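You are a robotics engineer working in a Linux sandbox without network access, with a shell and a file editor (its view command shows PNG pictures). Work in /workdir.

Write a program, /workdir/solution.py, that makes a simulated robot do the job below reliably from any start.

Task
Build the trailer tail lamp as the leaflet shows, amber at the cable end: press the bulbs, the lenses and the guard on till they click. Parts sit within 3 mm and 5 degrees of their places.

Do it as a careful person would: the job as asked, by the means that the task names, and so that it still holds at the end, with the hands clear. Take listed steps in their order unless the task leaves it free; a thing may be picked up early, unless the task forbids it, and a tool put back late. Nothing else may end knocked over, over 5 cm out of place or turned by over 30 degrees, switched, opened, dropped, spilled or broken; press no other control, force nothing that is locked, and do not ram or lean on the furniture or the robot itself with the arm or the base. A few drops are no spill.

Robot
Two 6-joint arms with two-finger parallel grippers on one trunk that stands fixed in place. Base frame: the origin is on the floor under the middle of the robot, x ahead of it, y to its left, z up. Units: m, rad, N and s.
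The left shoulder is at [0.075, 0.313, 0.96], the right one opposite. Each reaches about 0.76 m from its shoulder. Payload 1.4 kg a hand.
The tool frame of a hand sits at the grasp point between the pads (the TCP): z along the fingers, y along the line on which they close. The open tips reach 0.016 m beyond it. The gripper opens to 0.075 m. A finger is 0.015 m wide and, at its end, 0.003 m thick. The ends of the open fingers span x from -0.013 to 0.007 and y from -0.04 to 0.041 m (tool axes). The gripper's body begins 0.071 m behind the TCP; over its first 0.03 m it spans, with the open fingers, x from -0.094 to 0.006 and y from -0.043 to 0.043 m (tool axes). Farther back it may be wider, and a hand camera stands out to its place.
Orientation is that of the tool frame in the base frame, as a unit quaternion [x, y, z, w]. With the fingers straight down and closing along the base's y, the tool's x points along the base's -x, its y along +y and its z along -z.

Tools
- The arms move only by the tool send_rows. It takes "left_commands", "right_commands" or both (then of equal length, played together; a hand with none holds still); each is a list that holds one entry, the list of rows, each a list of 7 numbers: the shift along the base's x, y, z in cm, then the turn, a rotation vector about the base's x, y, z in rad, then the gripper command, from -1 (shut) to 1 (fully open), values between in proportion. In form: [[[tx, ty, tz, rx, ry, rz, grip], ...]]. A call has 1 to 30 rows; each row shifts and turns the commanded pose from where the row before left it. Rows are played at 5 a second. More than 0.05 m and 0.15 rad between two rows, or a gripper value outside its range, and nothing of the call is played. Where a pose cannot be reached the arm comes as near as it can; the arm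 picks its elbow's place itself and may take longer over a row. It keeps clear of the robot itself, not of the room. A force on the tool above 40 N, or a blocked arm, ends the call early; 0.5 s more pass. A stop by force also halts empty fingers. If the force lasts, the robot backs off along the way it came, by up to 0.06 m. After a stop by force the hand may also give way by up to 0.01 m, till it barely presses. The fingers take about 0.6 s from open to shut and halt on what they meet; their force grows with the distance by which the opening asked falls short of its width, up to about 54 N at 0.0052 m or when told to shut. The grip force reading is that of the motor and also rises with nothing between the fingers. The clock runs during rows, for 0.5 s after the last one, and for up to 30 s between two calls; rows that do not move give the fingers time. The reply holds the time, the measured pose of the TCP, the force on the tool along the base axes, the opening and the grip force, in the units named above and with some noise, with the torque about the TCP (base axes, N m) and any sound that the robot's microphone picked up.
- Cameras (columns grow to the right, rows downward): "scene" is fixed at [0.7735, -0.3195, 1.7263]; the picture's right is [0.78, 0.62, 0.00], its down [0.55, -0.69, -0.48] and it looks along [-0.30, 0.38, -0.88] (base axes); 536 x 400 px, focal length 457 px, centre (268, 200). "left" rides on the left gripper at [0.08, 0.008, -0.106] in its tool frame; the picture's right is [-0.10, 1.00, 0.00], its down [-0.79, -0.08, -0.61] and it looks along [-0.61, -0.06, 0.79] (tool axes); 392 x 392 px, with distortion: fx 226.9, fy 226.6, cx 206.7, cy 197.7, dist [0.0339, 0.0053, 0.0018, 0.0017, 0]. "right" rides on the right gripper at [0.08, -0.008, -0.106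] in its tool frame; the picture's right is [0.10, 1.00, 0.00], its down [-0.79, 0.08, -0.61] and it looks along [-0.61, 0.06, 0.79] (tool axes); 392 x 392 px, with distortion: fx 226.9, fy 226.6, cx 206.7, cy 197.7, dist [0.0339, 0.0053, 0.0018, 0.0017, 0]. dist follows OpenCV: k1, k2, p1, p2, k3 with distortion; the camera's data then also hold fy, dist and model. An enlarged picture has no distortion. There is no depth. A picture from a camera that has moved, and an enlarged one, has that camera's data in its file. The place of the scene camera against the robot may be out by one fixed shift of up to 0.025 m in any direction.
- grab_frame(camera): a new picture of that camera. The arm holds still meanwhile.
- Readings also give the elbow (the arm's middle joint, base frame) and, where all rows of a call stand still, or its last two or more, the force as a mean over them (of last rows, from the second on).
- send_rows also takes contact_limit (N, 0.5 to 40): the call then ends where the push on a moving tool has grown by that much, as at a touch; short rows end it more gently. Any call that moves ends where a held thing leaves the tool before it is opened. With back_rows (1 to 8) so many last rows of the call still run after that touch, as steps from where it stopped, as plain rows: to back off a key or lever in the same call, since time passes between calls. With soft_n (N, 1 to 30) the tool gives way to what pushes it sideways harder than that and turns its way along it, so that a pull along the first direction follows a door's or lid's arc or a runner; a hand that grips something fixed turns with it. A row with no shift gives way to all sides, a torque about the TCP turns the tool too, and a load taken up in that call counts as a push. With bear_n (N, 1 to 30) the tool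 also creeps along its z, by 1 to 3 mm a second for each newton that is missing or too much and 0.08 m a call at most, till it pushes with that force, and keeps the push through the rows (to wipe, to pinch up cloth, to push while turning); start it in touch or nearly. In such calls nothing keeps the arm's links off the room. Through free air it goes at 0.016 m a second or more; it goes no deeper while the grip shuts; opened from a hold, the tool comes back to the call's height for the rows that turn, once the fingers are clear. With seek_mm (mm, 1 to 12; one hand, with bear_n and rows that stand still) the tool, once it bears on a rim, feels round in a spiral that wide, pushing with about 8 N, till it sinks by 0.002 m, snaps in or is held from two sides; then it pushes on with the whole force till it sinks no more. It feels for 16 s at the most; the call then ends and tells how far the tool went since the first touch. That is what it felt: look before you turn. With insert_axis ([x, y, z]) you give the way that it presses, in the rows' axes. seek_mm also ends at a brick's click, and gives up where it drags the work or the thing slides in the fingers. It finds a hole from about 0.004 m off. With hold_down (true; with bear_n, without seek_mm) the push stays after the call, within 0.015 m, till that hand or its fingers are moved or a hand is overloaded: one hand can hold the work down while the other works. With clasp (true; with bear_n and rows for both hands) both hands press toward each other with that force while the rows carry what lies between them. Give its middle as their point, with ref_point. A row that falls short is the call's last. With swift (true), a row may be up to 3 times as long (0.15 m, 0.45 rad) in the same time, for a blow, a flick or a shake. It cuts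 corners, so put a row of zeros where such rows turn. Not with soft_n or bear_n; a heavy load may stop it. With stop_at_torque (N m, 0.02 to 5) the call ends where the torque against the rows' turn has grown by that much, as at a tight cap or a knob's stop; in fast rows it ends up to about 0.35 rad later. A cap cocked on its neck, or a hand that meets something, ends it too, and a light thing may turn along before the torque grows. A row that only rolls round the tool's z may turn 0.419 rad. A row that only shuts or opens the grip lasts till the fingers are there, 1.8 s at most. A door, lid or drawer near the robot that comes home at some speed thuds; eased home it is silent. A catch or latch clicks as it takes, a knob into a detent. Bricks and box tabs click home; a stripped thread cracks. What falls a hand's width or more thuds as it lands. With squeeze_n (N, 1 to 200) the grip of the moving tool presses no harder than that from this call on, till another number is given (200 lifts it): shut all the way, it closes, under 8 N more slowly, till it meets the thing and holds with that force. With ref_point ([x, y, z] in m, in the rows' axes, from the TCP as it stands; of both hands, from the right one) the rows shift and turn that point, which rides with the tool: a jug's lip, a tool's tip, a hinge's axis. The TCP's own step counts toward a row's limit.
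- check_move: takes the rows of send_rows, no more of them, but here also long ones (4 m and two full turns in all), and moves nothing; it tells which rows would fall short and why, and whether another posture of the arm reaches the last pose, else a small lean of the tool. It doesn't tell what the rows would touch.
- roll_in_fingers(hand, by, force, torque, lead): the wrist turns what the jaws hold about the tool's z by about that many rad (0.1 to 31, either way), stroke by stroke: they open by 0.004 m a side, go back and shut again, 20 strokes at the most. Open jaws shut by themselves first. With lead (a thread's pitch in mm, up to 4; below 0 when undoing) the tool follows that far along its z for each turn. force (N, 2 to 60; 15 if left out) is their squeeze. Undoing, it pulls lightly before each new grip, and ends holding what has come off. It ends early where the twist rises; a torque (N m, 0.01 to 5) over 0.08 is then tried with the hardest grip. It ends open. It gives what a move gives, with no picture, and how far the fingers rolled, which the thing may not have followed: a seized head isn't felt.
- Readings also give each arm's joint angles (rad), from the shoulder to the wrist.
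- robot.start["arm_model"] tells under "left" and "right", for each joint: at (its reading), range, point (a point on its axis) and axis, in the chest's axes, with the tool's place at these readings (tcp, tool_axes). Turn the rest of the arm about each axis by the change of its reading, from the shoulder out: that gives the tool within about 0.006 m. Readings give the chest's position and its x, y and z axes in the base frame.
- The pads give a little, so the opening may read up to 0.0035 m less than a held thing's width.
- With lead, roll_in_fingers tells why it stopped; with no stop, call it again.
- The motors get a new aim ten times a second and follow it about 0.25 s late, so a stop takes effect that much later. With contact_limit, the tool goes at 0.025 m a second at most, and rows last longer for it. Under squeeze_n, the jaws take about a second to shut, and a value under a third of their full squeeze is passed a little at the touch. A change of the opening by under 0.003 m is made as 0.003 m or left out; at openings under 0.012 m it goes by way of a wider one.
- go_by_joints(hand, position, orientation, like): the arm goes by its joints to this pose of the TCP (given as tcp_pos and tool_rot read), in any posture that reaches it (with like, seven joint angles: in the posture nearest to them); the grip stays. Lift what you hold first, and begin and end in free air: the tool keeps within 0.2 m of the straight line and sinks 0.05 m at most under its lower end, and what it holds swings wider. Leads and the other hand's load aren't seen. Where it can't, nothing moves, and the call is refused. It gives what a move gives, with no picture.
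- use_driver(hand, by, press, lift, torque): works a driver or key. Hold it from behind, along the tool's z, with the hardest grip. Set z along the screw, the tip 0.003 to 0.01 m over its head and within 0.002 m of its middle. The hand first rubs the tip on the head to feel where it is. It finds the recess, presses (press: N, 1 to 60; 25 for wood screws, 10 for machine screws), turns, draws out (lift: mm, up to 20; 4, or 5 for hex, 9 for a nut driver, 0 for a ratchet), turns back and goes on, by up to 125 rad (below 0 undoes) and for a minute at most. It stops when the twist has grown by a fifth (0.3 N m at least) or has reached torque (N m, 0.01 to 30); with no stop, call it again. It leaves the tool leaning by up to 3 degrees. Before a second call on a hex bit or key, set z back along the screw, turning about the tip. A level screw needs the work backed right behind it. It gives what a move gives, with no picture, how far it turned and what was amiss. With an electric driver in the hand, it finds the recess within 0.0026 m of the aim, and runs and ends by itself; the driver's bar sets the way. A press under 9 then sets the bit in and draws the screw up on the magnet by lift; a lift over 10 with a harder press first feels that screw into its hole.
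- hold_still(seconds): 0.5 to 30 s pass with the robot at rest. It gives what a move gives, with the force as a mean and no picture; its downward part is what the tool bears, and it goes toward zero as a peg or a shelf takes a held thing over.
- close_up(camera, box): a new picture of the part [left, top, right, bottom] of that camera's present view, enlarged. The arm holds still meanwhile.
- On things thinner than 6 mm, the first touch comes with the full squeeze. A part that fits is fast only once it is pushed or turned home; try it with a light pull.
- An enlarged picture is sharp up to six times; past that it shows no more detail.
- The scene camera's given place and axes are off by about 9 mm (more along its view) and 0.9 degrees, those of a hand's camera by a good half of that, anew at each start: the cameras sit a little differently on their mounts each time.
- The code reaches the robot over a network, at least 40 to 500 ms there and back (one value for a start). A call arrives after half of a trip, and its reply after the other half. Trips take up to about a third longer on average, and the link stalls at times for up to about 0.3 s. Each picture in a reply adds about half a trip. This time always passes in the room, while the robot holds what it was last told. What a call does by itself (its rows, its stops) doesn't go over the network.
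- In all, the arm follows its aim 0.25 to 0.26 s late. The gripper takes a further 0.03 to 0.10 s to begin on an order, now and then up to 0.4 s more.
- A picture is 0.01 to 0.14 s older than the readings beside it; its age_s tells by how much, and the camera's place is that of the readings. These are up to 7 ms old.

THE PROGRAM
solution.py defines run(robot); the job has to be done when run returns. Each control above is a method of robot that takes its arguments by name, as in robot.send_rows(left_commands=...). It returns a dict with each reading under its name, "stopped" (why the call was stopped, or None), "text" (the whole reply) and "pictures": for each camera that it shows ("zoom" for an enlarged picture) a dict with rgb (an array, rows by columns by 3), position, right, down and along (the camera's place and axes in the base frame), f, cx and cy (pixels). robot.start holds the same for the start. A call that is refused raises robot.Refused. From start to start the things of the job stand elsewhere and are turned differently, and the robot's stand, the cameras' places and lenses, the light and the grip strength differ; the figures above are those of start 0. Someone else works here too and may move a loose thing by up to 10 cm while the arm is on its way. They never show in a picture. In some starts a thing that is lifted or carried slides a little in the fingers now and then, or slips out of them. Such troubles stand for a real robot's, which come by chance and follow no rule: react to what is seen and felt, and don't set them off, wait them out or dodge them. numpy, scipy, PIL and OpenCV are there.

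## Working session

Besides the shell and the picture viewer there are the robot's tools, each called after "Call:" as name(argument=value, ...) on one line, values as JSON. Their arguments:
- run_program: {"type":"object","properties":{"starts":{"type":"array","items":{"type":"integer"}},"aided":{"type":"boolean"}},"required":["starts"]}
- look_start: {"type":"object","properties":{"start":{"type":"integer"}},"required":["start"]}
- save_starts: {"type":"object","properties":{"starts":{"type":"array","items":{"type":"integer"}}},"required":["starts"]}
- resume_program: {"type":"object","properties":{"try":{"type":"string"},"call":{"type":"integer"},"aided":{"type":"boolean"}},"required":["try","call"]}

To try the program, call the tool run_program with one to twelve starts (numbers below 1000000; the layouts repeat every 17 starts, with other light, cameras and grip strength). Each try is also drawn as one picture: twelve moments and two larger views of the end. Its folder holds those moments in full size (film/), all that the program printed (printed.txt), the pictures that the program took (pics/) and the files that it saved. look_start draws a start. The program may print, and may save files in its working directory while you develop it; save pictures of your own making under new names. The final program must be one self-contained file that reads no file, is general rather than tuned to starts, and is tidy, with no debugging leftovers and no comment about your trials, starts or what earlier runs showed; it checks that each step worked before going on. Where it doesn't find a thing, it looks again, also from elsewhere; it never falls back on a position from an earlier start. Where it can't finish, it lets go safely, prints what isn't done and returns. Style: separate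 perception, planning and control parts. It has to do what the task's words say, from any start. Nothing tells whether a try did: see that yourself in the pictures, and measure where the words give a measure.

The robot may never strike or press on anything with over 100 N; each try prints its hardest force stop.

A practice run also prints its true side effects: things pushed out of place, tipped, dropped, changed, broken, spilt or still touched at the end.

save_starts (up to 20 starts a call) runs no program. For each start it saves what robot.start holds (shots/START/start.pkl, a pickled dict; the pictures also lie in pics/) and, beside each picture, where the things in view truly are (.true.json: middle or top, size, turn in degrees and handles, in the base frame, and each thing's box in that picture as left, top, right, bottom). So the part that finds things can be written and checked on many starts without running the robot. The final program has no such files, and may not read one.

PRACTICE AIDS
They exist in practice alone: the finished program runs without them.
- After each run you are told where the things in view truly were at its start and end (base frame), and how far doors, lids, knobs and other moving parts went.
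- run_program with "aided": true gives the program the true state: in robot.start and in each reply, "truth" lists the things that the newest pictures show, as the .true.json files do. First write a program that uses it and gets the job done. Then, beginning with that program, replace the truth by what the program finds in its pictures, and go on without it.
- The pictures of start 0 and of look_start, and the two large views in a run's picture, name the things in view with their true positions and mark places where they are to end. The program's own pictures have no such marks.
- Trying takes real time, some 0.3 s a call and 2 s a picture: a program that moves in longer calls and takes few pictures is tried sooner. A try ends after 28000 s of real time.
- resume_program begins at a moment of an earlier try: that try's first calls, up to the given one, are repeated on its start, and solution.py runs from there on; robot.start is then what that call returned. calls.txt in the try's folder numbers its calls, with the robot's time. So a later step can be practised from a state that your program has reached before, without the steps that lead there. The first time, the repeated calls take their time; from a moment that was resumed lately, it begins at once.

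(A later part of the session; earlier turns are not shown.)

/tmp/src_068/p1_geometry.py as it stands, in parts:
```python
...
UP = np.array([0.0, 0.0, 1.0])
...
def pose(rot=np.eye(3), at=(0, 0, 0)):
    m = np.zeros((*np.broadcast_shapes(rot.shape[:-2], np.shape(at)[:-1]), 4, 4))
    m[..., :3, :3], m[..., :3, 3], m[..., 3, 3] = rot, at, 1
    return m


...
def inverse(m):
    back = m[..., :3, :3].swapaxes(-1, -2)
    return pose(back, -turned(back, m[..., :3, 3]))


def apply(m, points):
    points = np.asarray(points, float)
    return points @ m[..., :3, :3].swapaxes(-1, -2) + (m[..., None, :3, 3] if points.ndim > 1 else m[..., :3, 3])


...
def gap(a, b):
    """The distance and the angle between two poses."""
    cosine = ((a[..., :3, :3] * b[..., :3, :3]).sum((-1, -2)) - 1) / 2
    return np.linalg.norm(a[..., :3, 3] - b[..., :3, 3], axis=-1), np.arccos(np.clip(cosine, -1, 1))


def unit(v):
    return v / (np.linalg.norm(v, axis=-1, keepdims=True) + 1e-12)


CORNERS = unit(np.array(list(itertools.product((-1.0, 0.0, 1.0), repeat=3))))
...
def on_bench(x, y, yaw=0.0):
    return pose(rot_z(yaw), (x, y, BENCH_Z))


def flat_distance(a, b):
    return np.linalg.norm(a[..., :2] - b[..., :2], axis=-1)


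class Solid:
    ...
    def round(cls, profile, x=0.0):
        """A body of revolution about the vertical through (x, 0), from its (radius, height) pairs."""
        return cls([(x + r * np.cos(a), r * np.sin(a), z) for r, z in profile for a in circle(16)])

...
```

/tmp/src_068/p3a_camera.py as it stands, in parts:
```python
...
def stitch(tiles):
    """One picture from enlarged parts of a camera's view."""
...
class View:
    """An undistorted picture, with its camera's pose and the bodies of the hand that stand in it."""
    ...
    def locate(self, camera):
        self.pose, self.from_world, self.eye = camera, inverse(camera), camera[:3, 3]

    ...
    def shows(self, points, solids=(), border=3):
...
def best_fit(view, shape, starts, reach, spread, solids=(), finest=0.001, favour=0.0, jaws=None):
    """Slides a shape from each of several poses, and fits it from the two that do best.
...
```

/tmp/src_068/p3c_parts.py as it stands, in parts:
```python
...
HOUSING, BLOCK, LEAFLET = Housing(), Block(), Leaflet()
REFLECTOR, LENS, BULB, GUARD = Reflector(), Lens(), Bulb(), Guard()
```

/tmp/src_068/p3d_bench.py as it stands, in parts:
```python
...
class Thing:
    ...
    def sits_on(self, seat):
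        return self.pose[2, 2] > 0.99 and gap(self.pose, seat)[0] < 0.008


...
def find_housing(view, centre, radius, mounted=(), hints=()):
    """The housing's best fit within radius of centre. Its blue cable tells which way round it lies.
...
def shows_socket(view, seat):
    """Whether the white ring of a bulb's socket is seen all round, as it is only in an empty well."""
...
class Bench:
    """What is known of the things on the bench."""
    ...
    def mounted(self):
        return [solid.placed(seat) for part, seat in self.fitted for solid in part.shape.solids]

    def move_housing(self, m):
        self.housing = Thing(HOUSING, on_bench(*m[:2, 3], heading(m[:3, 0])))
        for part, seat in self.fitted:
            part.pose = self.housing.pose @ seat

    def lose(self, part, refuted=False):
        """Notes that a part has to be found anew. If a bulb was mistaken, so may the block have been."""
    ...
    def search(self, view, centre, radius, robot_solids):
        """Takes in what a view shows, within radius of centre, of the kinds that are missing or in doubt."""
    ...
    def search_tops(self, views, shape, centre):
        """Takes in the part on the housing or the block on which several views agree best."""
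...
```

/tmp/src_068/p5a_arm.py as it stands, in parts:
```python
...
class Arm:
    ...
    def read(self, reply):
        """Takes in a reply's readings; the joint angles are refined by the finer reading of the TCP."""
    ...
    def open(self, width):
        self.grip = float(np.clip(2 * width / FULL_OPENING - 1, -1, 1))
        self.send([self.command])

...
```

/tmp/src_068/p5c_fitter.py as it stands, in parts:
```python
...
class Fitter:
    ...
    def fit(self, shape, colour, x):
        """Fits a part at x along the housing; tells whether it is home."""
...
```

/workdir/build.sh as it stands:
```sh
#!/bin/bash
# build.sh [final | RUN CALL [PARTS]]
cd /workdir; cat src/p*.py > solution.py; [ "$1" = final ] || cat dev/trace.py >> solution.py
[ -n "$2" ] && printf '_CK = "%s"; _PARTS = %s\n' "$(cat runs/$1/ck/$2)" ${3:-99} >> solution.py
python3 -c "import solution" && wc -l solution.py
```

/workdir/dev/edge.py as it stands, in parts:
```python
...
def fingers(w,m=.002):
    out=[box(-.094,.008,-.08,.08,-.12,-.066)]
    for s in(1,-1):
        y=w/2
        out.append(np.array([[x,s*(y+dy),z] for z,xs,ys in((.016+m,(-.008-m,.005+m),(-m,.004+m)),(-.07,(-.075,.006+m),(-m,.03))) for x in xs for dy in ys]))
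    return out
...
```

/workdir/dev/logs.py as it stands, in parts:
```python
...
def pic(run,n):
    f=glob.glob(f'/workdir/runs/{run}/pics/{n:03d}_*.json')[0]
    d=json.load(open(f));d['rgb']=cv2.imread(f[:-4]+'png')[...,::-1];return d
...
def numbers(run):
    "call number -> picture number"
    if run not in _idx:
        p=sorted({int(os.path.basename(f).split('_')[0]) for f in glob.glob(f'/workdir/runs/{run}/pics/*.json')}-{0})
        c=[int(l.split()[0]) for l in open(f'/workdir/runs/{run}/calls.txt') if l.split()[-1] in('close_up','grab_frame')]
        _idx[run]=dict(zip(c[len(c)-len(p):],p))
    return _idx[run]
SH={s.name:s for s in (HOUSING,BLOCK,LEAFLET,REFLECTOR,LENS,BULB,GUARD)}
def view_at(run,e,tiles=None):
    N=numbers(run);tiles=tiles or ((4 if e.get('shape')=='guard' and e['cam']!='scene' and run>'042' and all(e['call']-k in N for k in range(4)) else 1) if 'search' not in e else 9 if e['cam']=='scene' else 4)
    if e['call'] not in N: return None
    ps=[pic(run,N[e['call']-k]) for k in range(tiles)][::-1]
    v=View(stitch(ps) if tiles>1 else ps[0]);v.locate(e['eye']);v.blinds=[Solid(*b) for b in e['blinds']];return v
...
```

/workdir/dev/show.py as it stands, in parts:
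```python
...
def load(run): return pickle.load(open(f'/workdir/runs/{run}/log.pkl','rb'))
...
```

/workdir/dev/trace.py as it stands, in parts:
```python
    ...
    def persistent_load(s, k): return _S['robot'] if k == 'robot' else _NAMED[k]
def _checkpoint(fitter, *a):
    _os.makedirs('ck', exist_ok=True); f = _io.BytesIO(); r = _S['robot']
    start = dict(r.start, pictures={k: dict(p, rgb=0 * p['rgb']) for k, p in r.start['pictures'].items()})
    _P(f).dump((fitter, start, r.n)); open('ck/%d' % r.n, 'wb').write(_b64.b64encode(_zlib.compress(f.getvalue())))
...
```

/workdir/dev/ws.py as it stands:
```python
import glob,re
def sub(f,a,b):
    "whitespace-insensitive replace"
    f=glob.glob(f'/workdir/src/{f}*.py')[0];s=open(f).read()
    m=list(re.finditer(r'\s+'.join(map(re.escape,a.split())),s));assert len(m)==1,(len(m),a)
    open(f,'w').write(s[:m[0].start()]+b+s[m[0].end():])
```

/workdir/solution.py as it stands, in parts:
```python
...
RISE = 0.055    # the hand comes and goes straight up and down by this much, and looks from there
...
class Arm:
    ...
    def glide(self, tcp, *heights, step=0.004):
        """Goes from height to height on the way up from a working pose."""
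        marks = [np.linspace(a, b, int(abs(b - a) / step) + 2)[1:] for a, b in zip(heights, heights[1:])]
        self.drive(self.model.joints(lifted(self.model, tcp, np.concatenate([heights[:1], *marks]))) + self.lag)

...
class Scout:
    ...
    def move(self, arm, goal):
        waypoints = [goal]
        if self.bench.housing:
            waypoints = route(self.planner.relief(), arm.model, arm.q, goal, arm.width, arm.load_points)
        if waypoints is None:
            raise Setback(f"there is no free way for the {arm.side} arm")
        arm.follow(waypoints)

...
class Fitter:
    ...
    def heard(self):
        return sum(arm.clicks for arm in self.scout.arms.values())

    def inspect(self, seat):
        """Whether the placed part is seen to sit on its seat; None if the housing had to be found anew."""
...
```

View /workdir/v/a.png

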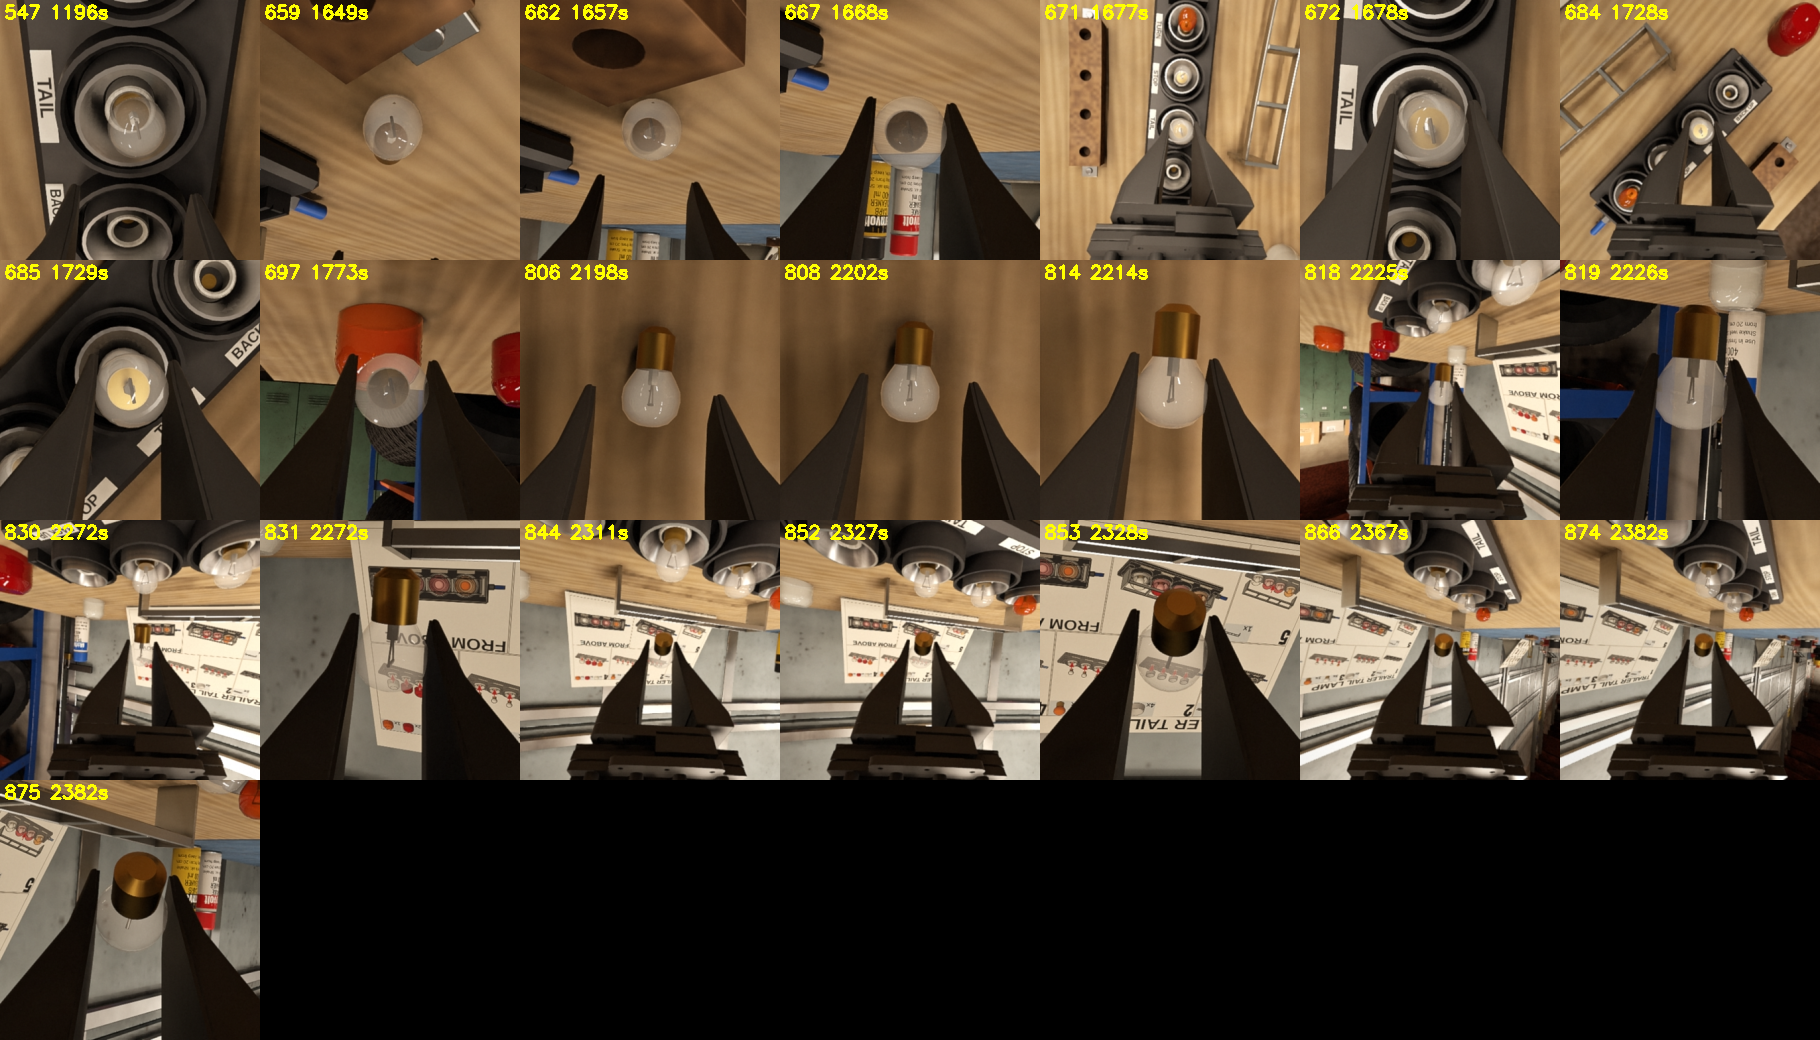

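```bash
cd /workdir/dev; export OMP_NUM_THREADS=1; python - <<'E'
import glob,re,collections
S=collections.Counter();T=collections.Counter()
for f in sorted(glob.glob('/workdir/runs/0[4-6]*_start*/trace.txt')):
    if f.split('/')[3]<'044': continue
    cur=None
    for l in open(f).read().splitlines()+['0 === FIT x']:
        if '=== FIT' in l:
            if cur: S[cur[0],cur[1]]+=1
            cur=[l.split()[3],''];snap=False
        elif not cur: continue
        elif ' PRESS ' in l and 'tilt' in l: tilt=int(re.search(r'tilt (-?\d+)',l)[1]);snap=False
        elif 'heard: snap' in l: snap=True
        elif '  push ' in l:
            cur[1]+='+' if snap else '-';T[cur[0],round(tilt/3)*3,snap]+=1
        elif 'passed its limit' in l and 'TEXT' in l: cur[1]+='F';T[cur[0],round(tilt/3)*3,'F']+=1
        elif 'TAKE BACK' in l: cur[1]+='T'
for k in sorted(S): print(k,S[k])
print(sorted(T.items(),key=str))
E
python - <<'E'
from logs import *
run='068_start166';N=numbers(run)
groups=[c for c in sorted(N) if 548<c<600 and all(c-k in N for k in range(4)) and c+1 not in N and c-4 not in N];print(groups)
H=on_bench(.5013,-.185,np.radians(-92))
def bench():
    b=Bench();b.move_housing(H)
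    for sh,xs in ((REFLECTOR,HOUSING.WELLS),(BULB,HOUSING.WELLS[:2])):
        for i,x in enumerate(xs):
            s=pose(at=(x,0,sh.seat));b.fitted.append((Thing(sh,H@s,('amber','clear')[i] if sh is BULB else '',.9),s))
    return b
views=[]
for c in groups[1:4]:
    v=View(stitch([pic(run,N[c-k]) for k in range(4)][::-1]));fit=find_housing(v,H[:3,3],.2,bench().mounted(),[H]);print(c,v.eye,fit.quality)
    v.locate(H@inverse(fit.pose)@v.pose);views.append(v)
for refuted in (True,False):
    b=bench();p=Thing(BULB,H@pose(at=(.034,0,BULB.seat+.003)),'clear',.9);b.lose(p,refuted)
    cc=b.cross_check;got=[]
    b.cross_check=lambda vs,f:(got.append(cc(vs,f)),got[-1])[1]
    b.search_tops(views,BULB,p.middle)
    print(refuted,[(t.colour,round(t.quality,2),t.sits_on(H@pose(at=(.034,0,BULB.seat)))) for t in b.loose],[(round(t.quality,2),(apply(inverse(H),t.middle)*1000).round(),round(t.pose[2,2],2)) for t in sorted(got,key=lambda t:-t.quality)[:4]])
E
```

```text
('bulb', '') 10
('bulb', '+') 306
('bulb', '-+') 19
('bulb', '--T+') 1
('bulb', '--T-+') 1
('bulb', 'F+') 2
('bulb', 'F-+') 1
('guard', '') 8
('guard', '+') 80
('guard', '--T') 1
('lens', '') 5
('lens', '+') 317
('lens', '--T') 1
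('reflector', '') 366
('reflector', 'T') 1
[(('bulb', 18, False), 7), (('bulb', 18, True), 33), (('bulb', 30, 'F'), 2), (('bulb', 30, False), 15), (('bulb', 30, True), 24), (('bulb', 42, 'F'), 1), (('bulb', 42, False), 3), (('bulb', 42, True), 6), (('bulb', 9, True), 267), (('guard', 18, False), 2), (('guard', 18, True), 16), (('guard', 30, True), 3), (('guard', 9, True), 61), (('lens', 18, True), 39), (('lens', 30, True), 26), (('lens', 42, True), 5), (('lens', 9, False), 2), (('lens', 9, True), 247)]
[552, 557, 562, 567, 573, 578, 583]
557 [ 0.3825 -0.2117  1.0156] 1.0139330008173355
562 [ 0.4045 -0.3192  1.0587] 1.03909586826374
567 [ 0.529  -0.2289  1.0416] 0.8328000362332095
True [] [(np.float64(0.0), array([34.,  2., 47.]), np.float64(1.0)), (np.float64(0.0), array([34.,  3., 49.]), np.float64(0.95)), (np.float64(0.0), array([34.,  2., 50.]), np.float64(-0.27)), (0.0, array([101.,  -1.,  37.]), np.float64(0.95))]
False [] [(np.float64(0.46), array([-114.,  -16.,   44.]), np.float64(-0.49)), (np.float64(0.0), array([34.,  2., 47.]), np.float64(1.0)), (np.float64(0.0), array([34.,  3., 49.]), np.float64(0.95)), (np.float64(0.0), array([34.,  2., 50.]), np.float64(-0.27))]
```

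```bash
cd /workdir/dev; export OMP_NUM_THREADS=1; cat > sock.py <<'E'
from logs import *
import collections,random
R=[];t0=time.time()
runs=[f.split('/')[3] for f in sorted(glob.glob('/workdir/runs/0[4-6]*_start*/log.pkl')) if f.split('/')[3]>'044']
part=int(sys.argv[1])
for run in runs[::-1][part::2]:
    if time.time()-t0>420: break
    try: L=pickle.load(open(f'/workdir/runs/{run}/log.pkl','rb'))
    except Exception: continue
    n=0
    for e in L:
        if not e.get('fine') or n>=6: continue
        Hs=[m for k,m in e['things'] if k=='housing']
        if not Hs: continue
        H=Hs[0];at=lambda name,x:any(k==name and gap(m,H@pose(at=(x,0,SH[name].seat)))[0]<.002 for k,m in e['things'])
        xs=[x for x in HOUSING.WELLS if at('reflector',x) and not at('lens',x)]
        if len(xs)<3 or flat_distance(e['eye'][:3,3],H[:3,3])>.25: continue
        try: v=view_at(run,e)
        except Exception: continue
        if v is None: continue
        others=[s for k,m in e['things'] if k!='housing' for s in Thing(SH[k],m).solids]
        fit=best_fit(v,HOUSING,[H],.012,[.005]*3+[.02]*3,others)
        if fit.support<.6 or fit.quality<.4: continue
        v.locate(H@inverse(fit.pose)@v.pose);n+=1
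        for x in xs:
            seat=H@pose(at=(x,0,BULB.seat))
            if not v.shows(apply(seat,.015*CORNERS-UP*.015)).all(): continue
            R.append((run,e['call'],x,at('bulb',x),np.degrees(np.arccos(unit(v.eye-seat[:3,3])[2])),shows_socket(v,seat)))
pickle.dump(R,open(f'/tmp/sock{part}.pkl','wb'))
E
python sock.py 0 & python sock.py 1; wait; python - <<'E'
import pickle,collections
R=pickle.load(open('/tmp/sock0.pkl','rb'))+pickle.load(open('/tmp/sock1.pkl','rb'))
for full in (False,True):
    C=collections.defaultdict(list)
    for r in R:
        if r[3]==full and (not full or r[2]>-.1): C[int(r[4]//5*5)].append(r[5])
    print('clear bulb in' if full else 'empty',{k:f'{sum(v)}/{len(v)}' for k,v in sorted(C.items())})
print([(r[0],r[1],r[2],round(r[4])) for r in R if r[3] and r[5]])
E
```

```text
empty {0: '2/2', 5: '3/3', 10: '4/4', 15: '9/9', 20: '8/8', 25: '6/6', 30: '6/6', 35: '6/6', 40: '12/12', 45: '5/5', 50: '6/6', 55: '1/1', 60: '0/1'}
clear bulb in {0: '1/1', 5: '2/3', 10: '0/2', 15: '0/1', 20: '1/5', 25: '1/5', 30: '0/4', 35: '0/2', 40: '0/2', 45: '0/2'}
[('067_start133', 453, 0.034, 22), ('057_start109', 584, 0.034, 29), ('057_start109', 601, 0.034, 8), ('056_start111', 532, -0.034, 4), ('056_start111', 532, 0.034, 9)]
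```

```bash
cd /workdir/dev; export OMP_NUM_THREADS=1; python - <<'E'
from ws import sub
sub('p3d','''"""Whether the white ring of a bulb's socket is seen all round, as it is only in an empty well."""''',
'''"""Whether the white ring of a bulb's socket is seen all round. From most sides, a bulb would hide some of it."""''')
sub('p3d','found.quality *= 0 if any(shows_socket(view, seat) for view in views) else 1.15','found.quality *= 0 if np.mean([shows_socket(view, seat) for view in views]) > 0.5 else 1.15')
sub('p5c','self.bench.lose(part, refuted=seen is None)','self.bench.lose(part, refuted=seen is None and part is not self.taken_back)')
sub('p5c','elif doubts >= 2:','elif doubts >= (4 if shape is BULB else 2):')
sub('p5c','home = self.press(seat) if method.presses else self.inspect(seat)','home = self.press(seat, again=doubts > 0) if method.presses else self.inspect(seat)')
sub('p5c','''def press(self, seat):
        """Presses on the placed part with shut fingers. Whether it clicked; None if nothing was pressed."""''',
'''def press(self, seat, again):
        """Presses on the placed part with shut fingers. Whether it clicked; None if nothing was pressed.

        If it is pressed again and still does not click, the next press comes from another side.
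        """''')
sub('p5c','''arm.glide(tcp, 0, RISE, step=0.008)
        return self.heard() > self.clicks''','''arm.glide(tcp, 0, RISE, step=0.008)
        clicked = self.heard() > self.clicks
        if again and not clicked:
            self.planner.failures.append((move.side, move.tcp))
        return clicked''')
E
cd .. && ./build.sh final && awk 'length>120' solution.py; grep -n -A9 "def penalty" solution.py; cd dev; python - <<'E'
from logs import *
run='068_start166';N=numbers(run)
H=on_bench(.5013,-.185,np.radians(-92))
def bench():
    b=Bench();b.move_housing(H)
    for sh,xs in ((REFLECTOR,HOUSING.WELLS),(BULB,HOUSING.WELLS[:2])):
        for i,x in enumerate(xs):
            s=pose(at=(x,0,sh.seat));b.fitted.append((Thing(sh,H@s,('amber','clear')[i] if sh is BULB else '',.9),s))
    return b
views=[]
for c in (557,562,567):
    v=View(stitch([pic(run,N[c-k]) for k in range(4)][::-1]));fit=find_housing(v,H[:3,3],.2,bench().mounted(),[H])
    v.locate(H@inverse(fit.pose)@v.pose);views.append(v)
b=bench();p=Thing(BULB,H@pose(at=(.034,0,BULB.seat+.003)),'clear',.9);b.lose(p)
cc=b.cross_check;got=[]
b.cross_check=lambda vs,f:(got.append(cc(vs,f)),got[-1])[1]
b.search_tops(views,BULB,p.middle)
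print([(t.colour,round(t.quality,2),t.sits_on(H@pose(at=(.034,0,BULB.seat)))) for t in b.loose],[(round(t.quality,2),(apply(inverse(H),t.middle)*1000).round(),round(t.pose[2,2],2)) for t in sorted(got,key=lambda t:-t.quality)[:6]])
E
```

```text
2743 solution.py
1668:    def penalty(self, side, tcp):
1669-        """What it costs to use an arm that is not calibrated, or hand poses like those that have failed."""
1670-        cost = 0.0 if self.models[side].ready else 3.0
1671-        for failed_side, failed in self.failures:
1672-            distance, angle = gap(tcp, failed)
1673-            cost = cost + (failed_side == side) * (distance < 0.04) * np.maximum(0, 1.2 - 2 * angle)
1674-        return cost
1675-
1676-    def options(self, side, relief, method, holds, poses):
1677-        """For each pose of a part (all lying alike) and each hold: the least cost, and that pose turned to suit."""
[('clear', np.float64(0.88), np.True_)] [(np.float64(0.88), array([34.,  2., 47.]), np.float64(1.0)), (np.float64(0.87), array([34.,  2., 47.]), np.float64(1.0)), (np.float64(0.87), array([34.,  2., 47.]), np.float64(1.0)), (np.float64(0.82), array([34.,  3., 49.]), np.float64(0.95)), (np.float64(0.81), array([34.,  3., 49.]), np.float64(0.95)), (np.float64(0.77), array([34.,  2., 44.]), np.float64(0.94))]
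```

```bash
cd /workdir && sed -i 's/def _checkpoint(fitter, \*a):/def _checkpoint(fitter, *a, **k):/' dev/trace.py && ./build.sh final && cp -r src /tmp/src_070 && diff /tmp/solution_068.py solution.py | grep '^>' ; grep -c -i -E "pickle|truth|trace" solution.py
```

```text
2743 solution.py
>     """Whether the white ring of a bulb's socket is seen all round. From most sides, a bulb would hide some of it."""
>                 found.quality *= 0 if np.mean([shows_socket(view, seat) for view in views]) > 0.5 else 1.15
>                 elif doubts >= (4 if shape is BULB else 2):
>                     home = self.press(seat, again=doubts > 0) if method.presses else self.inspect(seat)
>                 self.bench.lose(part, refuted=seen is None and part is not self.taken_back)
>     def press(self, seat, again):
>         """Presses on the placed part with shut fingers. Whether it clicked; None if nothing was pressed.
> 
>         If it is pressed again and still does not click, the next press comes from another side.
>         """
>         clicked = self.heard() > self.clicks
>         if again and not clicked:
>             self.planner.failures.append((move.side, move.tcp))
>         return clicked
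0
```

Call:
run_program(starts=[166,177,178,179,180,181,182,183,184,185,186])

```text
start 166: the program ran to its end; ended at 1658 s after 763 calls; force stops 0; side effects: none; picture: runs/070_start166/film.png
truly, at the start (base frame, m): tail lamp housing middle [0.502, -0.165, 0.757], turned -92.0 degrees; reflector middle [0.687, 0.081, 0.751], turned 10.0 degrees; reflector middle [0.508, 0.215, 0.751], turned -64.0 degrees; reflector middle [0.52, 0.074, 0.751], turned -139.0 degrees; reflector middle [0.608, 0.164, 0.751], turned 148.0 degrees; amber bulb middle [0.325, -0.207, 0.75], turned -107.0 degrees; amber lens middle [0.394, -0.53, 0.763], turned 136.0 degrees; clear bulb middle [0.402, -0.034, 0.75], turned 100.0 degrees; red lens middle [0.507, -0.557, 0.763], turned -176.0 degrees; clear bulb middle [0.414, -0.338, 0.75], turned 91.0 degrees; red lens middle [0.493, -0.419, 0.763], turned 110.0 degrees; clear bulb middle [0.365, -0.152, 0.765], turned -90.0 degrees; white lens middle [0.694, -0.442, 0.763], turned 26.0 degrees; stone guard middle [0.624, -0.117, 0.771], turned -95.0 degrees
truly, at the end (base frame, m): tail lamp housing middle [0.503, -0.165, 0.757], turned -92.0 degrees; reflector middle [0.503, -0.151, 0.769], turned 133.0 degrees; reflector middle [0.502, -0.219, 0.769], turned 58.0 degrees; amber lens middle [0.506, -0.083, 0.785], turned 171.0 degrees; red lens middle [0.501, -0.219, 0.785], turned -74.0 degrees; clear bulb middle [0.499, -0.287, 0.778], turned -105.0 degrees; red lens middle [0.504, -0.151, 0.785], turned 143.0 degrees; white lens middle [0.499, -0.287, 0.785], turned -27.0 degrees; stone guard middle [0.502, -0.185, 0.789], turned -92.0 degrees
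The lamp is built.

start 177: the program ran to its end; ended at 1491 s after 696 calls; force stops 0; side effects: none; picture: runs/070_start177/film.png
truly, at the start (base frame, m): tail lamp housing middle [0.38, -0.26, 0.757], turned -90.0 degrees; reflector middle [0.186, -0.331, 0.751], turned -128.0 degrees; reflector middle [0.483, 0.003, 0.751], turned -17.0 degrees; reflector middle [0.636, -0.028, 0.751], turned 146.0 degrees; reflector middle [0.577, -0.101, 0.751], turned -172.0 degrees; amber bulb middle [0.265, -0.308, 0.765], turned -90.0 degrees; amber lens middle [0.281, -0.541, 0.763], turned 122.0 degrees; clear bulb middle [0.3, -0.207, 0.751], turned -115.0 degrees; red lens middle [0.587, -0.636, 0.763], turned -96.0 degrees; clear bulb middle [0.299, -0.412, 0.75], turned -149.0 degrees; red lens middle [0.494, -0.607, 0.763], turned -26.0 degrees; clear bulb middle [0.265, -0.252, 0.765], turned -90.0 degrees; white lens middle [0.598, -0.522, 0.763], turned -128.0 degrees; stone guard middle [0.52, -0.316, 0.771], turned 80.0 degrees
truly, at the end (base frame, m): tail lamp housing middle [0.38, -0.26, 0.757], turned -90.0 degrees; reflector middle [0.38, -0.382, 0.769], turned 139.0 degrees; reflector middle [0.38, -0.246, 0.769], turned 70.0 degrees; amber bulb middle [0.38, -0.178, 0.778], turned -85.0 degrees; amber lens middle [0.38, -0.178, 0.785], turned 167.0 degrees; clear bulb middle [0.38, -0.382, 0.778], turned 88.0 degrees; red lens middle [0.38, -0.314, 0.785], turned -133.0 degrees; clear bulb middle [0.38, -0.314, 0.778], turned 103.0 degrees; red lens middle [0.38, -0.246, 0.785], turned -116.0 degrees; clear bulb middle [0.38, -0.246, 0.778], turned 120.0 degrees; white lens middle [0.38, -0.382, 0.785], turned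 -97.0 degrees; stone guard middle [0.38, -0.28, 0.789], turned 90.0 degrees
Setback: the guard has been moved
Setback: the bulb did not go into its seat
The lamp is built.

start 178: the program ran to its end; ended at 1467 s after 707 calls; force stops 0; side effects: none; picture: runs/070_start178/film.png
truly, at the start (base frame, m): tail lamp housing middle [0.38, 0.24, 0.757], turned -90.0 degrees; reflector middle [0.191, 0.29, 0.751], turned -20.0 degrees; reflector middle [0.459, 0.506, 0.751], turned -19.0 degrees; reflector middle [0.572, 0.391, 0.751], turned 17.0 degrees; reflector middle [0.446, 0.595, 0.751], turned 39.0 degrees; amber bulb middle [0.265, 0.192, 0.765], turned -90.0 degrees; amber lens middle [0.437, -0.143, 0.763], turned -120.0 degrees; clear bulb middle [0.304, 0.311, 0.75], turned -66.0 degrees; red lens middle [0.633, -0.183, 0.763], turned -4.0 degrees; clear bulb middle [0.314, 0.115, 0.75], turned -8.0 degrees; red lens middle [0.483, 0.053, 0.763], turned -71.0 degrees; clear bulb middle [0.265, 0.248, 0.765], turned -90.0 degrees; white lens middle [0.602, -0.088, 0.763], turned -26.0 degrees; stone guard middle [0.493, 0.269, 0.771], turned 90.0 degrees
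truly, at the end (base frame, m): tail lamp housing middle [0.381, 0.24, 0.757], turned -90.0 degrees; reflector middle [0.381, 0.118, 0.769], turned -159.0 degrees; amber lens middle [0.381, 0.322, 0.785], turned -95.0 degrees; red lens middle [0.381, 0.186, 0.785], turned 57.0 degrees; clear bulb middle [0.381, 0.118, 0.778], turned -174.0 degrees; red lens middle [0.381, 0.254, 0.785], turned -22.0 degrees; white lens middle [0.381, 0.118, 0.785], turned 16.0 degrees; stone guard middle [0.381, 0.22, 0.789], turned 90.0 degrees
Setback: the bulb did not go into its seat
Setback: the lens did not go into its seat
The lamp is built.

start 179: the program ran to its end; ended at 1830 s after 712 calls; force stops 0; side effects: none; picture: runs/070_start179/film.png
truly, at the start (base frame, m): tail lamp housing middle [0.446, 0.087, 0.757], turned -94.0 degrees; reflector middle [0.32, 0.251, 0.751], turned -35.0 degrees; reflector middle [0.602, 0.324, 0.751], turned -48.0 degrees; reflector middle [0.461, 0.396, 0.751], turned -17.0 degrees; reflector middle [0.525, 0.321, 0.751], turned -82.0 degrees; amber bulb middle [0.262, 0.012, 0.75], turned -110.0 degrees; amber lens middle [0.428, -0.269, 0.763], turned 174.0 degrees; clear bulb middle [0.246, 0.159, 0.75], turned -169.0 degrees; red lens middle [0.574, -0.367, 0.763], turned -102.0 degrees; clear bulb middle [0.33, -0.13, 0.75], turned -126.0 degrees; red lens middle [0.454, -0.182, 0.763], turned -7.0 degrees; clear bulb middle [0.257, -0.046, 0.75], turned -132.0 degrees; white lens middle [0.608, -0.118, 0.763], turned -36.0 degrees; stone guard middle [0.567, 0.097, 0.771], turned -82.0 degrees
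truly, at the end (base frame, m): tail lamp housing middle [0.447, 0.087, 0.757], turned -94.0 degrees; reflector middle [0.438, -0.034, 0.769], turned -114.0 degrees; amber lens middle [0.453, 0.169, 0.785], turned -124.0 degrees; red lens middle [0.443, 0.033, 0.785], turned 53.0 degrees; red lens middle [0.448, 0.101, 0.785], turned 83.0 degrees; clear bulb middle [0.438, -0.035, 0.778], turned -172.0 degrees; white lens middle [0.438, -0.035, 0.785], turned -57.0 degrees; stone guard middle [0.446, 0.067, 0.789], turned -94.0 degrees
Setback: the guard has been moved
Setback: the lens did not go into its seat
The lamp is built.

start 180: the program ran to its end; ended at 1367 s after 678 calls; force stops 0; side effects: none; picture: runs/070_start180/film.png
truly, at the start (base frame, m): tail lamp housing middle [0.392, -0.243, 0.757], turned -89.0 degrees; reflector middle [0.588, -0.296, 0.751], turned -100.0 degrees; reflector middle [0.275, -0.114, 0.751], turned 42.0 degrees; reflector middle [0.44, -0.011, 0.751], turned -6.0 degrees; reflector middle [0.564, 0.035, 0.751], turned 139.0 degrees; amber bulb middle [0.305, -0.302, 0.75], turned -30.0 degrees; amber lens middle [0.38, -0.607, 0.763], turned -67.0 degrees; clear bulb middle [0.308, -0.19, 0.75], turned 135.0 degrees; red lens middle [0.386, -0.712, 0.763], turned 126.0 degrees; clear bulb middle [0.325, -0.462, 0.75], turned 135.0 degrees; red lens middle [0.476, -0.528, 0.763], turned -82.0 degrees; clear bulb middle [0.265, -0.252, 0.765], turned -90.0 degrees; white lens middle [0.652, -0.476, 0.763], turned -110.0 degrees; stone guard middle [0.501, -0.285, 0.771], turned -87.0 degrees
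truly, at the end (base frame, m): tail lamp housing middle [0.392, -0.243, 0.757], turned -89.0 degrees; reflector middle [0.393, -0.297, 0.769], turned 177.0 degrees; reflector middle [0.395, -0.365, 0.769], turned 18.0 degrees; amber bulb middle [0.39, -0.161, 0.778], turned -50.0 degrees; amber lens middle [0.39, -0.161, 0.785], turned 157.0 degrees; clear bulb middle [0.395, -0.365, 0.778], turned -154.0 degrees; red lens middle [0.394, -0.297, 0.785], turned -18.0 degrees; clear bulb middle [0.394, -0.297, 0.778], turned 100.0 degrees; red lens middle [0.392, -0.229, 0.785], turned 109.0 degrees; clear bulb middle [0.392, -0.229, 0.778], turned 121.0 degrees; white lens middle [0.395, -0.365, 0.785], turned -90.0 degrees; stone guard middle [0.393, -0.263, 0.789], turned -89.0 degrees
Setback: the bulb did not go into its seat
Setback: the fingers missed the lens
The lamp is built.

start 181: the program ran to its end; ended at 1417 s after 639 calls; force stops 0; side effects: none; picture: runs/070_start181/film.png
truly, at the start (base frame, m): tail lamp housing middle [0.39, -0.287, 0.757], turned -85.0 degrees; reflector middle [0.345, -0.055, 0.751], turned -58.0 degrees; reflector middle [0.524, 0.103, 0.751], turned -148.0 degrees; reflector middle [0.342, 0.046, 0.751], turned 156.0 degrees; reflector middle [0.548, -0.095, 0.751], turned 17.0 degrees; amber bulb middle [0.222, -0.331, 0.751], turned 62.0 degrees; amber lens middle [0.315, -0.672, 0.763], turned -102.0 degrees; clear bulb middle [0.265, -0.196, 0.765], turned -90.0 degrees; red lens middle [0.471, -0.647, 0.763], turned 110.0 degrees; clear bulb middle [0.268, -0.466, 0.75], turned 154.0 degrees; red lens middle [0.256, -0.585, 0.763], turned 28.0 degrees; clear bulb middle [0.209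, -0.275, 0.75], turned -130.0 degrees; white lens middle [0.425, -0.558, 0.763], turned 9.0 degrees; stone guard middle [0.545, -0.32, 0.771], turned -104.0 degrees
truly, at the end (base frame, m): tail lamp housing middle [0.391, -0.287, 0.757], turned -85.0 degrees; reflector middle [0.402, -0.409, 0.769], turned 101.0 degrees; amber bulb middle [0.383, -0.206, 0.778], turned 141.0 degrees; amber lens middle [0.383, -0.206, 0.785], turned 127.0 degrees; clear bulb middle [0.389, -0.273, 0.778], turned 81.0 degrees; red lens middle [0.395, -0.341, 0.785], turned -133.0 degrees; clear bulb middle [0.401, -0.409, 0.778], turned 139.0 degrees; red lens middle [0.389, -0.273, 0.785], turned 59.0 degrees; clear bulb middle [0.395, -0.341, 0.778], turned -138.0 degrees; white lens middle [0.401, -0.409, 0.785], turned 54.0 degrees; stone guard middle [0.392, -0.307, 0.789], turned -85.0 degrees
Setback: the bulb did not go into its seat
The lamp is built.

start 182: the program ran to its end; ended at 1566 s after 702 calls; force stops 0; side effects: none; picture: runs/070_start182/film.png
truly, at the start (base frame, m): tail lamp housing middle [0.389, 0.088, 0.757], turned -49.0 degrees; reflector middle [0.276, 0.498, 0.751], turned -124.0 degrees; reflector middle [0.411, 0.342, 0.751], turned -2.0 degrees; reflector middle [0.614, 0.158, 0.751], turned -133.0 degrees; reflector middle [0.343, 0.397, 0.751], turned -5.0 degrees; amber bulb middle [0.334, -0.03, 0.765], turned -45.0 degrees; amber lens middle [0.648, -0.291, 0.763], turned 78.0 degrees; clear bulb middle [0.186, 0.147, 0.75], turned -108.0 degrees; red lens middle [0.774, -0.198, 0.763], turned -46.0 degrees; clear bulb middle [0.432, -0.119, 0.75], turned -73.0 degrees; red lens middle [0.513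, -0.156, 0.763], turned -11.0 degrees; clear bulb middle [0.258, 0.091, 0.75], turned 33.0 degrees; white lens middle [0.571, -0.07, 0.763], turned 42.0 degrees; stone guard middle [0.489, 0.143, 0.771], turned -42.0 degrees; leaflet middle [0.61, 0.381, 0.873], turned -45.0 degrees; carb cleaner can middle [0.219, 0.87, 0.838], turned -36.0 degrees
truly, at the end (base frame, m): tail lamp housing middle [0.39, 0.087, 0.757], turned -48.0 degrees; reflector middle [0.47, -0.004, 0.769], turned -129.0 degrees; amber lens middle [0.335, 0.149, 0.785], turned -159.0 degrees; clear bulb middle [0.471, -0.004, 0.778], turned -159.0 degrees; red lens middle [0.426, 0.047, 0.785], turned 31.0 degrees; red lens middle [0.38, 0.098, 0.785], turned 21.0 degrees; white lens middle [0.471, -0.004, 0.785], turned 7.0 degrees; stone guard middle [0.403, 0.072, 0.789], turned -49.0 degrees; end cover middle [-0.262, 0.735, 0.755], turned -45.0 degrees; carb cleaner can middle [0.219, 0.87, 0.838], turned -36.0 degrees
The lamp is built.

start 183: the program ran to its end; ended at 1555 s after 621 calls; force stops 0; side effects: none; picture: runs/070_start183/film.png
truly, at the start (base frame, m): tail lamp housing middle [0.502, -0.166, 0.757], turned -92.0 degrees; reflector middle [0.687, 0.081, 0.751], turned 10.0 degrees; reflector middle [0.508, 0.214, 0.751], turned -64.0 degrees; reflector middle [0.52, 0.074, 0.751], turned -139.0 degrees; reflector middle [0.608, 0.164, 0.751], turned 148.0 degrees; amber bulb middle [0.325, -0.207, 0.75], turned -107.0 degrees; amber lens middle [0.394, -0.53, 0.763], turned 136.0 degrees; clear bulb middle [0.402, -0.035, 0.75], turned 100.0 degrees; red lens middle [0.506, -0.557, 0.763], turned -176.0 degrees; clear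 bulb middle [0.414, -0.338, 0.75], turned 91.0 degrees; red lens middle [0.493, -0.42, 0.763], turned 110.0 degrees; clear bulb middle [0.365, -0.152, 0.765], turned -90.0 degrees; white lens middle [0.693, -0.443, 0.763], turned 26.0 degrees; stone guard middle [0.624, -0.118, 0.771], turned -95.0 degrees
truly, at the end (base frame, m): tail lamp housing middle [0.503, -0.165, 0.757], turned -92.0 degrees; reflector middle [0.498, -0.287, 0.769], turned -54.0 degrees; reflector middle [0.5, -0.219, 0.769], turned -51.0 degrees; reflector middle [0.504, -0.152, 0.769], turned 158.0 degrees; amber lens middle [0.505, -0.083, 0.785], turned 106.0 degrees; red lens middle [0.501, -0.219, 0.785], turned -60.0 degrees; clear bulb middle [0.501, -0.219, 0.778], turned -90.0 degrees; red lens middle [0.503, -0.151, 0.785], turned 141.0 degrees; white lens middle [0.499, -0.287, 0.785], turned -26.0 degrees; stone guard middle [0.502, -0.185, 0.789], turned -92.0 degrees
The lamp is built.

start 184: the program ran to its end; ended at 1931 s after 858 calls; force stops 0; side effects: none; picture: runs/070_start184/film.png
truly, at the start (base frame, m): tail lamp housing middle [0.458, 0.096, 0.757], turned -49.0 degrees; reflector middle [0.442, 0.446, 0.751], turned 116.0 degrees; reflector middle [0.31, 0.288, 0.751], turned 82.0 degrees; reflector middle [0.401, 0.355, 0.751], turned -97.0 degrees; reflector middle [0.234, 0.338, 0.751], turned -56.0 degrees; amber bulb middle [0.357, -0.072, 0.75], turned 122.0 degrees; amber lens middle [0.608, -0.167, 0.763], turned -44.0 degrees; clear bulb middle [0.215, 0.127, 0.75], turned -168.0 degrees; red lens middle [0.738, -0.175, 0.763], turned 172.0 degrees; clear bulb middle [0.445, -0.07, 0.765], turned -45.0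 degrees; red lens middle [0.634, -0.082, 0.763], turned 50.0 degrees; clear bulb middle [0.284, -0.012, 0.751], turned -113.0 degrees; white lens middle [0.721, 0.03, 0.763], turned -33.0 degrees; stone guard middle [0.556, 0.181, 0.771], turned -44.0 degrees
truly, at the end (base frame, m): tail lamp housing middle [0.458, 0.095, 0.757], turned -49.0 degrees; reflector middle [0.538, 0.003, 0.769], turned 110.0 degrees; amber lens middle [0.405, 0.157, 0.785], turned -65.0 degrees; clear bulb middle [0.538, 0.003, 0.778], turned 141.0 degrees; red lens middle [0.494, 0.054, 0.785], turned -102.0 degrees; red lens middle [0.449, 0.106, 0.785], turned 132.0 degrees; white lens middle [0.538, 0.003, 0.785], turned 0.0 degrees; stone guard middle [0.471, 0.08, 0.789], turned -49.0 degrees; solenoid plunger middle [-0.166, 0.887, 0.77], turned -45.0 degrees
The lamp is built.

start 185: the program ran to its end; ended at 1518 s after 704 calls; force stops 0; side effects: none; picture: runs/070_start185/film.png
truly, at the start (base frame, m): tail lamp housing middle [0.409, 0.072, 0.757], turned 144.0 degrees; reflector middle [0.418, 0.296, 0.751], turned 87.0 degrees; reflector middle [0.211, 0.278, 0.751], turned -11.0 degrees; reflector middle [0.274, 0.47, 0.751], turned -96.0 degrees; reflector middle [0.3, 0.337, 0.751], turned -78.0 degrees; amber bulb middle [0.353, -0.143, 0.75], turned -101.0 degrees; amber lens middle [0.644, -0.146, 0.763], turned 127.0 degrees; clear bulb middle [0.184, 0.066, 0.75], turned 146.0 degrees; red lens middle [0.691, -0.25, 0.763], turned -166.0 degrees; clear bulb middle [0.563, -0.12, 0.75], turned 170.0 degrees; red lens middle [0.529, -0.192, 0.763], turned 150.0 degrees; clear bulb middle [0.256, -0.052, 0.75], turned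 -113.0 degrees; white lens middle [0.712, -0.096, 0.763], turned -54.0 degrees; stone guard middle [0.537, 0.118, 0.771], turned -48.0 degrees; leaflet middle [0.694, 0.199, 0.873], turned -41.0 degrees
truly, at the end (base frame, m): tail lamp housing middle [0.41, 0.071, 0.757], turned 144.0 degrees; reflector middle [0.311, 0.143, 0.769], turned -123.0 degrees; amber lens middle [0.476, 0.023, 0.785], turned 176.0 degrees; clear bulb middle [0.312, 0.144, 0.778], turned 126.0 degrees; red lens middle [0.366, 0.103, 0.785], turned -63.0 degrees; red lens middle [0.421, 0.063, 0.785], turned 75.0 degrees; white lens middle [0.312, 0.144, 0.785], turned 39.0 degrees; stone guard middle [0.394, 0.083, 0.789], turned 144.0 degrees; end cover middle [-0.226, 0.7, 0.755], turned -45.0 degrees; carb cleaner can middle [0.254, 0.834, 0.838], turned -36.0 degrees; solenoid plunger middle [-0.202, 0.852, 0.77], turned -45.0 degrees
Setback: the bulb did not go into its seat
The lamp is built.

start 186: the program ran to its end; ended at 1739 s after 765 calls; force stops 0; side effects: none; picture: runs/070_start186/film.png
truly, at the start (base frame, m): tail lamp housing middle [0.386, 0.069, 0.757], turned -48.0 degrees; reflector middle [0.196, 0.088, 0.751], turned -40.0 degrees; reflector middle [0.49, 0.25, 0.751], turned -157.0 degrees; reflector middle [0.208, 0.351, 0.751], turned -148.0 degrees; reflector middle [0.269, 0.288, 0.751], turned -35.0 degrees; amber bulb middle [0.302, -0.078, 0.75], turned -117.0 degrees; amber lens middle [0.635, -0.248, 0.763], turned -119.0 degrees; clear bulb middle [0.246, 0.016, 0.75], turned 117.0 degrees; red lens middle [0.738, -0.206, 0.763], turned -2.0 degrees; clear bulb middle [0.497, -0.143, 0.75], turned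 -138.0 degrees; red lens middle [0.593, -0.086, 0.763], turned 85.0 degrees; clear bulb middle [0.273, -0.038, 0.75], turned -95.0 degrees; white lens middle [0.693, -0.036, 0.763], turned 77.0 degrees; stone guard middle [0.489, 0.117, 0.771], turned -50.0 degrees; leaflet middle [0.655, 0.313, 0.873], turned -40.0 degrees
truly, at the end (base frame, m): tail lamp housing middle [0.386, 0.069, 0.757], turned -48.0 degrees; reflector middle [0.468, -0.022, 0.769], turned 29.0 degrees; amber lens middle [0.33, 0.129, 0.785], turned -40.0 degrees; clear bulb middle [0.468, -0.021, 0.778], turned -144.0 degrees; red lens middle [0.422, 0.029, 0.785], turned 85.0 degrees; red lens middle [0.376, 0.079, 0.785], turned 155.0 degrees; white lens middle [0.468, -0.021, 0.785], turned 169.0 degrees; stone guard middle [0.399, 0.054, 0.789], turned -48.0 degrees; end cover middle [-0.226, 0.7, 0.755], turned -45.0 degrees; carb cleaner can middle [0.255, 0.834, 0.838], turned -36.0 degrees
Setback: the bulb did not go into its seat
The lamp is built.
```

```bash
cd /workdir && cmp solution.py runs/070_start186/solution.py && echo "solution.py = the file that was run"; cd dev; export OMP_NUM_THREADS=1; python - <<'E'
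from logs import *
# housing (x,y,deg); lenses amber, red, red, white; guard (x,y,deg), from the run's reply
D={177:((.38,-.26,-90),[(.38,-.178),(.38,-.246),(.38,-.314),(.38,-.382)],(.38,-.28,90)),
178:((.381,.24,-90),[(.381,.322),(.381,.254),(.381,.186),(.381,.118)],(.381,.22,90)),
179:((.447,.087,-94),[(.453,.169),(.448,.101),(.443,.033),(.438,-.035)],(.446,.067,-94)),
180:((.392,-.243,-89),[(.39,-.161),(.392,-.229),(.394,-.297),(.395,-.365)],(.393,-.263,-89)),
181:((.391,-.287,-85),[(.383,-.206),(.389,-.273),(.395,-.341),(.401,-.409)],(.392,-.307,-85)),
182:((.39,.087,-48),[(.335,.149),(.38,.098),(.426,.047),(.471,-.004)],(.403,.072,-49)),
183:((.503,-.165,-92),[(.505,-.083),(.503,-.151),(.501,-.219),(.499,-.287)],(.502,-.185,-92)),
184:((.458,.095,-49),[(.405,.157),(.449,.106),(.494,.054),(.538,.003)],(.471,.08,-49)),
185:((.41,.071,144),[(.476,.023),(.421,.063),(.366,.103),(.312,.144)],(.394,.083,144)),
186:((.386,.069,-48),[(.33,.129),(.376,.079),(.422,.029),(.468,-.021)],(.399,.054,-48))}
for s,(h,ls,g) in D.items():
    H=on_bench(h[0],h[1],np.radians(h[2]))@pose(at=(.02,0,0))
    print(s,[round(1000*np.hypot(*(apply(H,(x,0,0))[:2]-l[:2])),1).item() for x,l in zip([*HOUSING.WELLS,0],[*ls,g])],(g[2]-h[2]+90)%180-90)
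ims=[]
for s in D:
    run=f'070_start{s}';N=numbers(run)
    G=[int(l.split()[0]) for l in open(f'/workdir/runs/{run}/calls.txt') if l.split()[-1]=='grab_frame']
    def orange(c):
        p=pic(run,N[c])['rgb'][110:230,150:240].astype(float);return ((p[...,0]>2*p[...,1])&(p[...,0]>4*p[...,2])&(p[...,0]>70)).mean()
    k=next(i for i,c in enumerate(G) if i>30 and orange(c)>.25)
    a=cv2.resize(pic(run,N[G[k-1]])['rgb'][...,::-1].copy(),(360,360))
    b=cv2.resize(cv2.imread(sorted(glob.glob(f'/workdir/runs/{run}/film/*.png'))[-1]),(482,360))[:,100:400]
    im=np.hstack([a,b]);cv2.putText(im,str(s),(5,22),0,.8,(0,255,255),2);ims.append(im)
ims+=[0*ims[0]]*2
cv2.imwrite('/workdir/v/a.png',np.vstack([np.hstack(ims[i:i+3]) for i in range(0,12,3)]))
E
```

```text
solution.py = the file that was run
177 [0.0, 0.0, 0.0, 0.0, 0.0] 0
178 [0.0, 0.0, 0.0, 0.0, 0.0] 0
179 [0.3, 0.0, 0.3, 0.6, 0.4] 0
180 [0.6, 0.2, 1.1, 0.9, 0.7] 0
181 [1.1, 0.8, 0.7, 0.8, 0.7] 0
182 [1.1, 0.9, 0.2, 0.7, 0.4] -1
183 [0.9, 0.5, 0.1, 0.3, 0.3] 0
184 [0.8, 0.5, 0.6, 0.1, 0.2] 0
185 [0.4, 0.4, 0.4, 1.5, 0.3] 0
186 [1.5, 0.8, 0.2, 0.8, 0.4] 0
```

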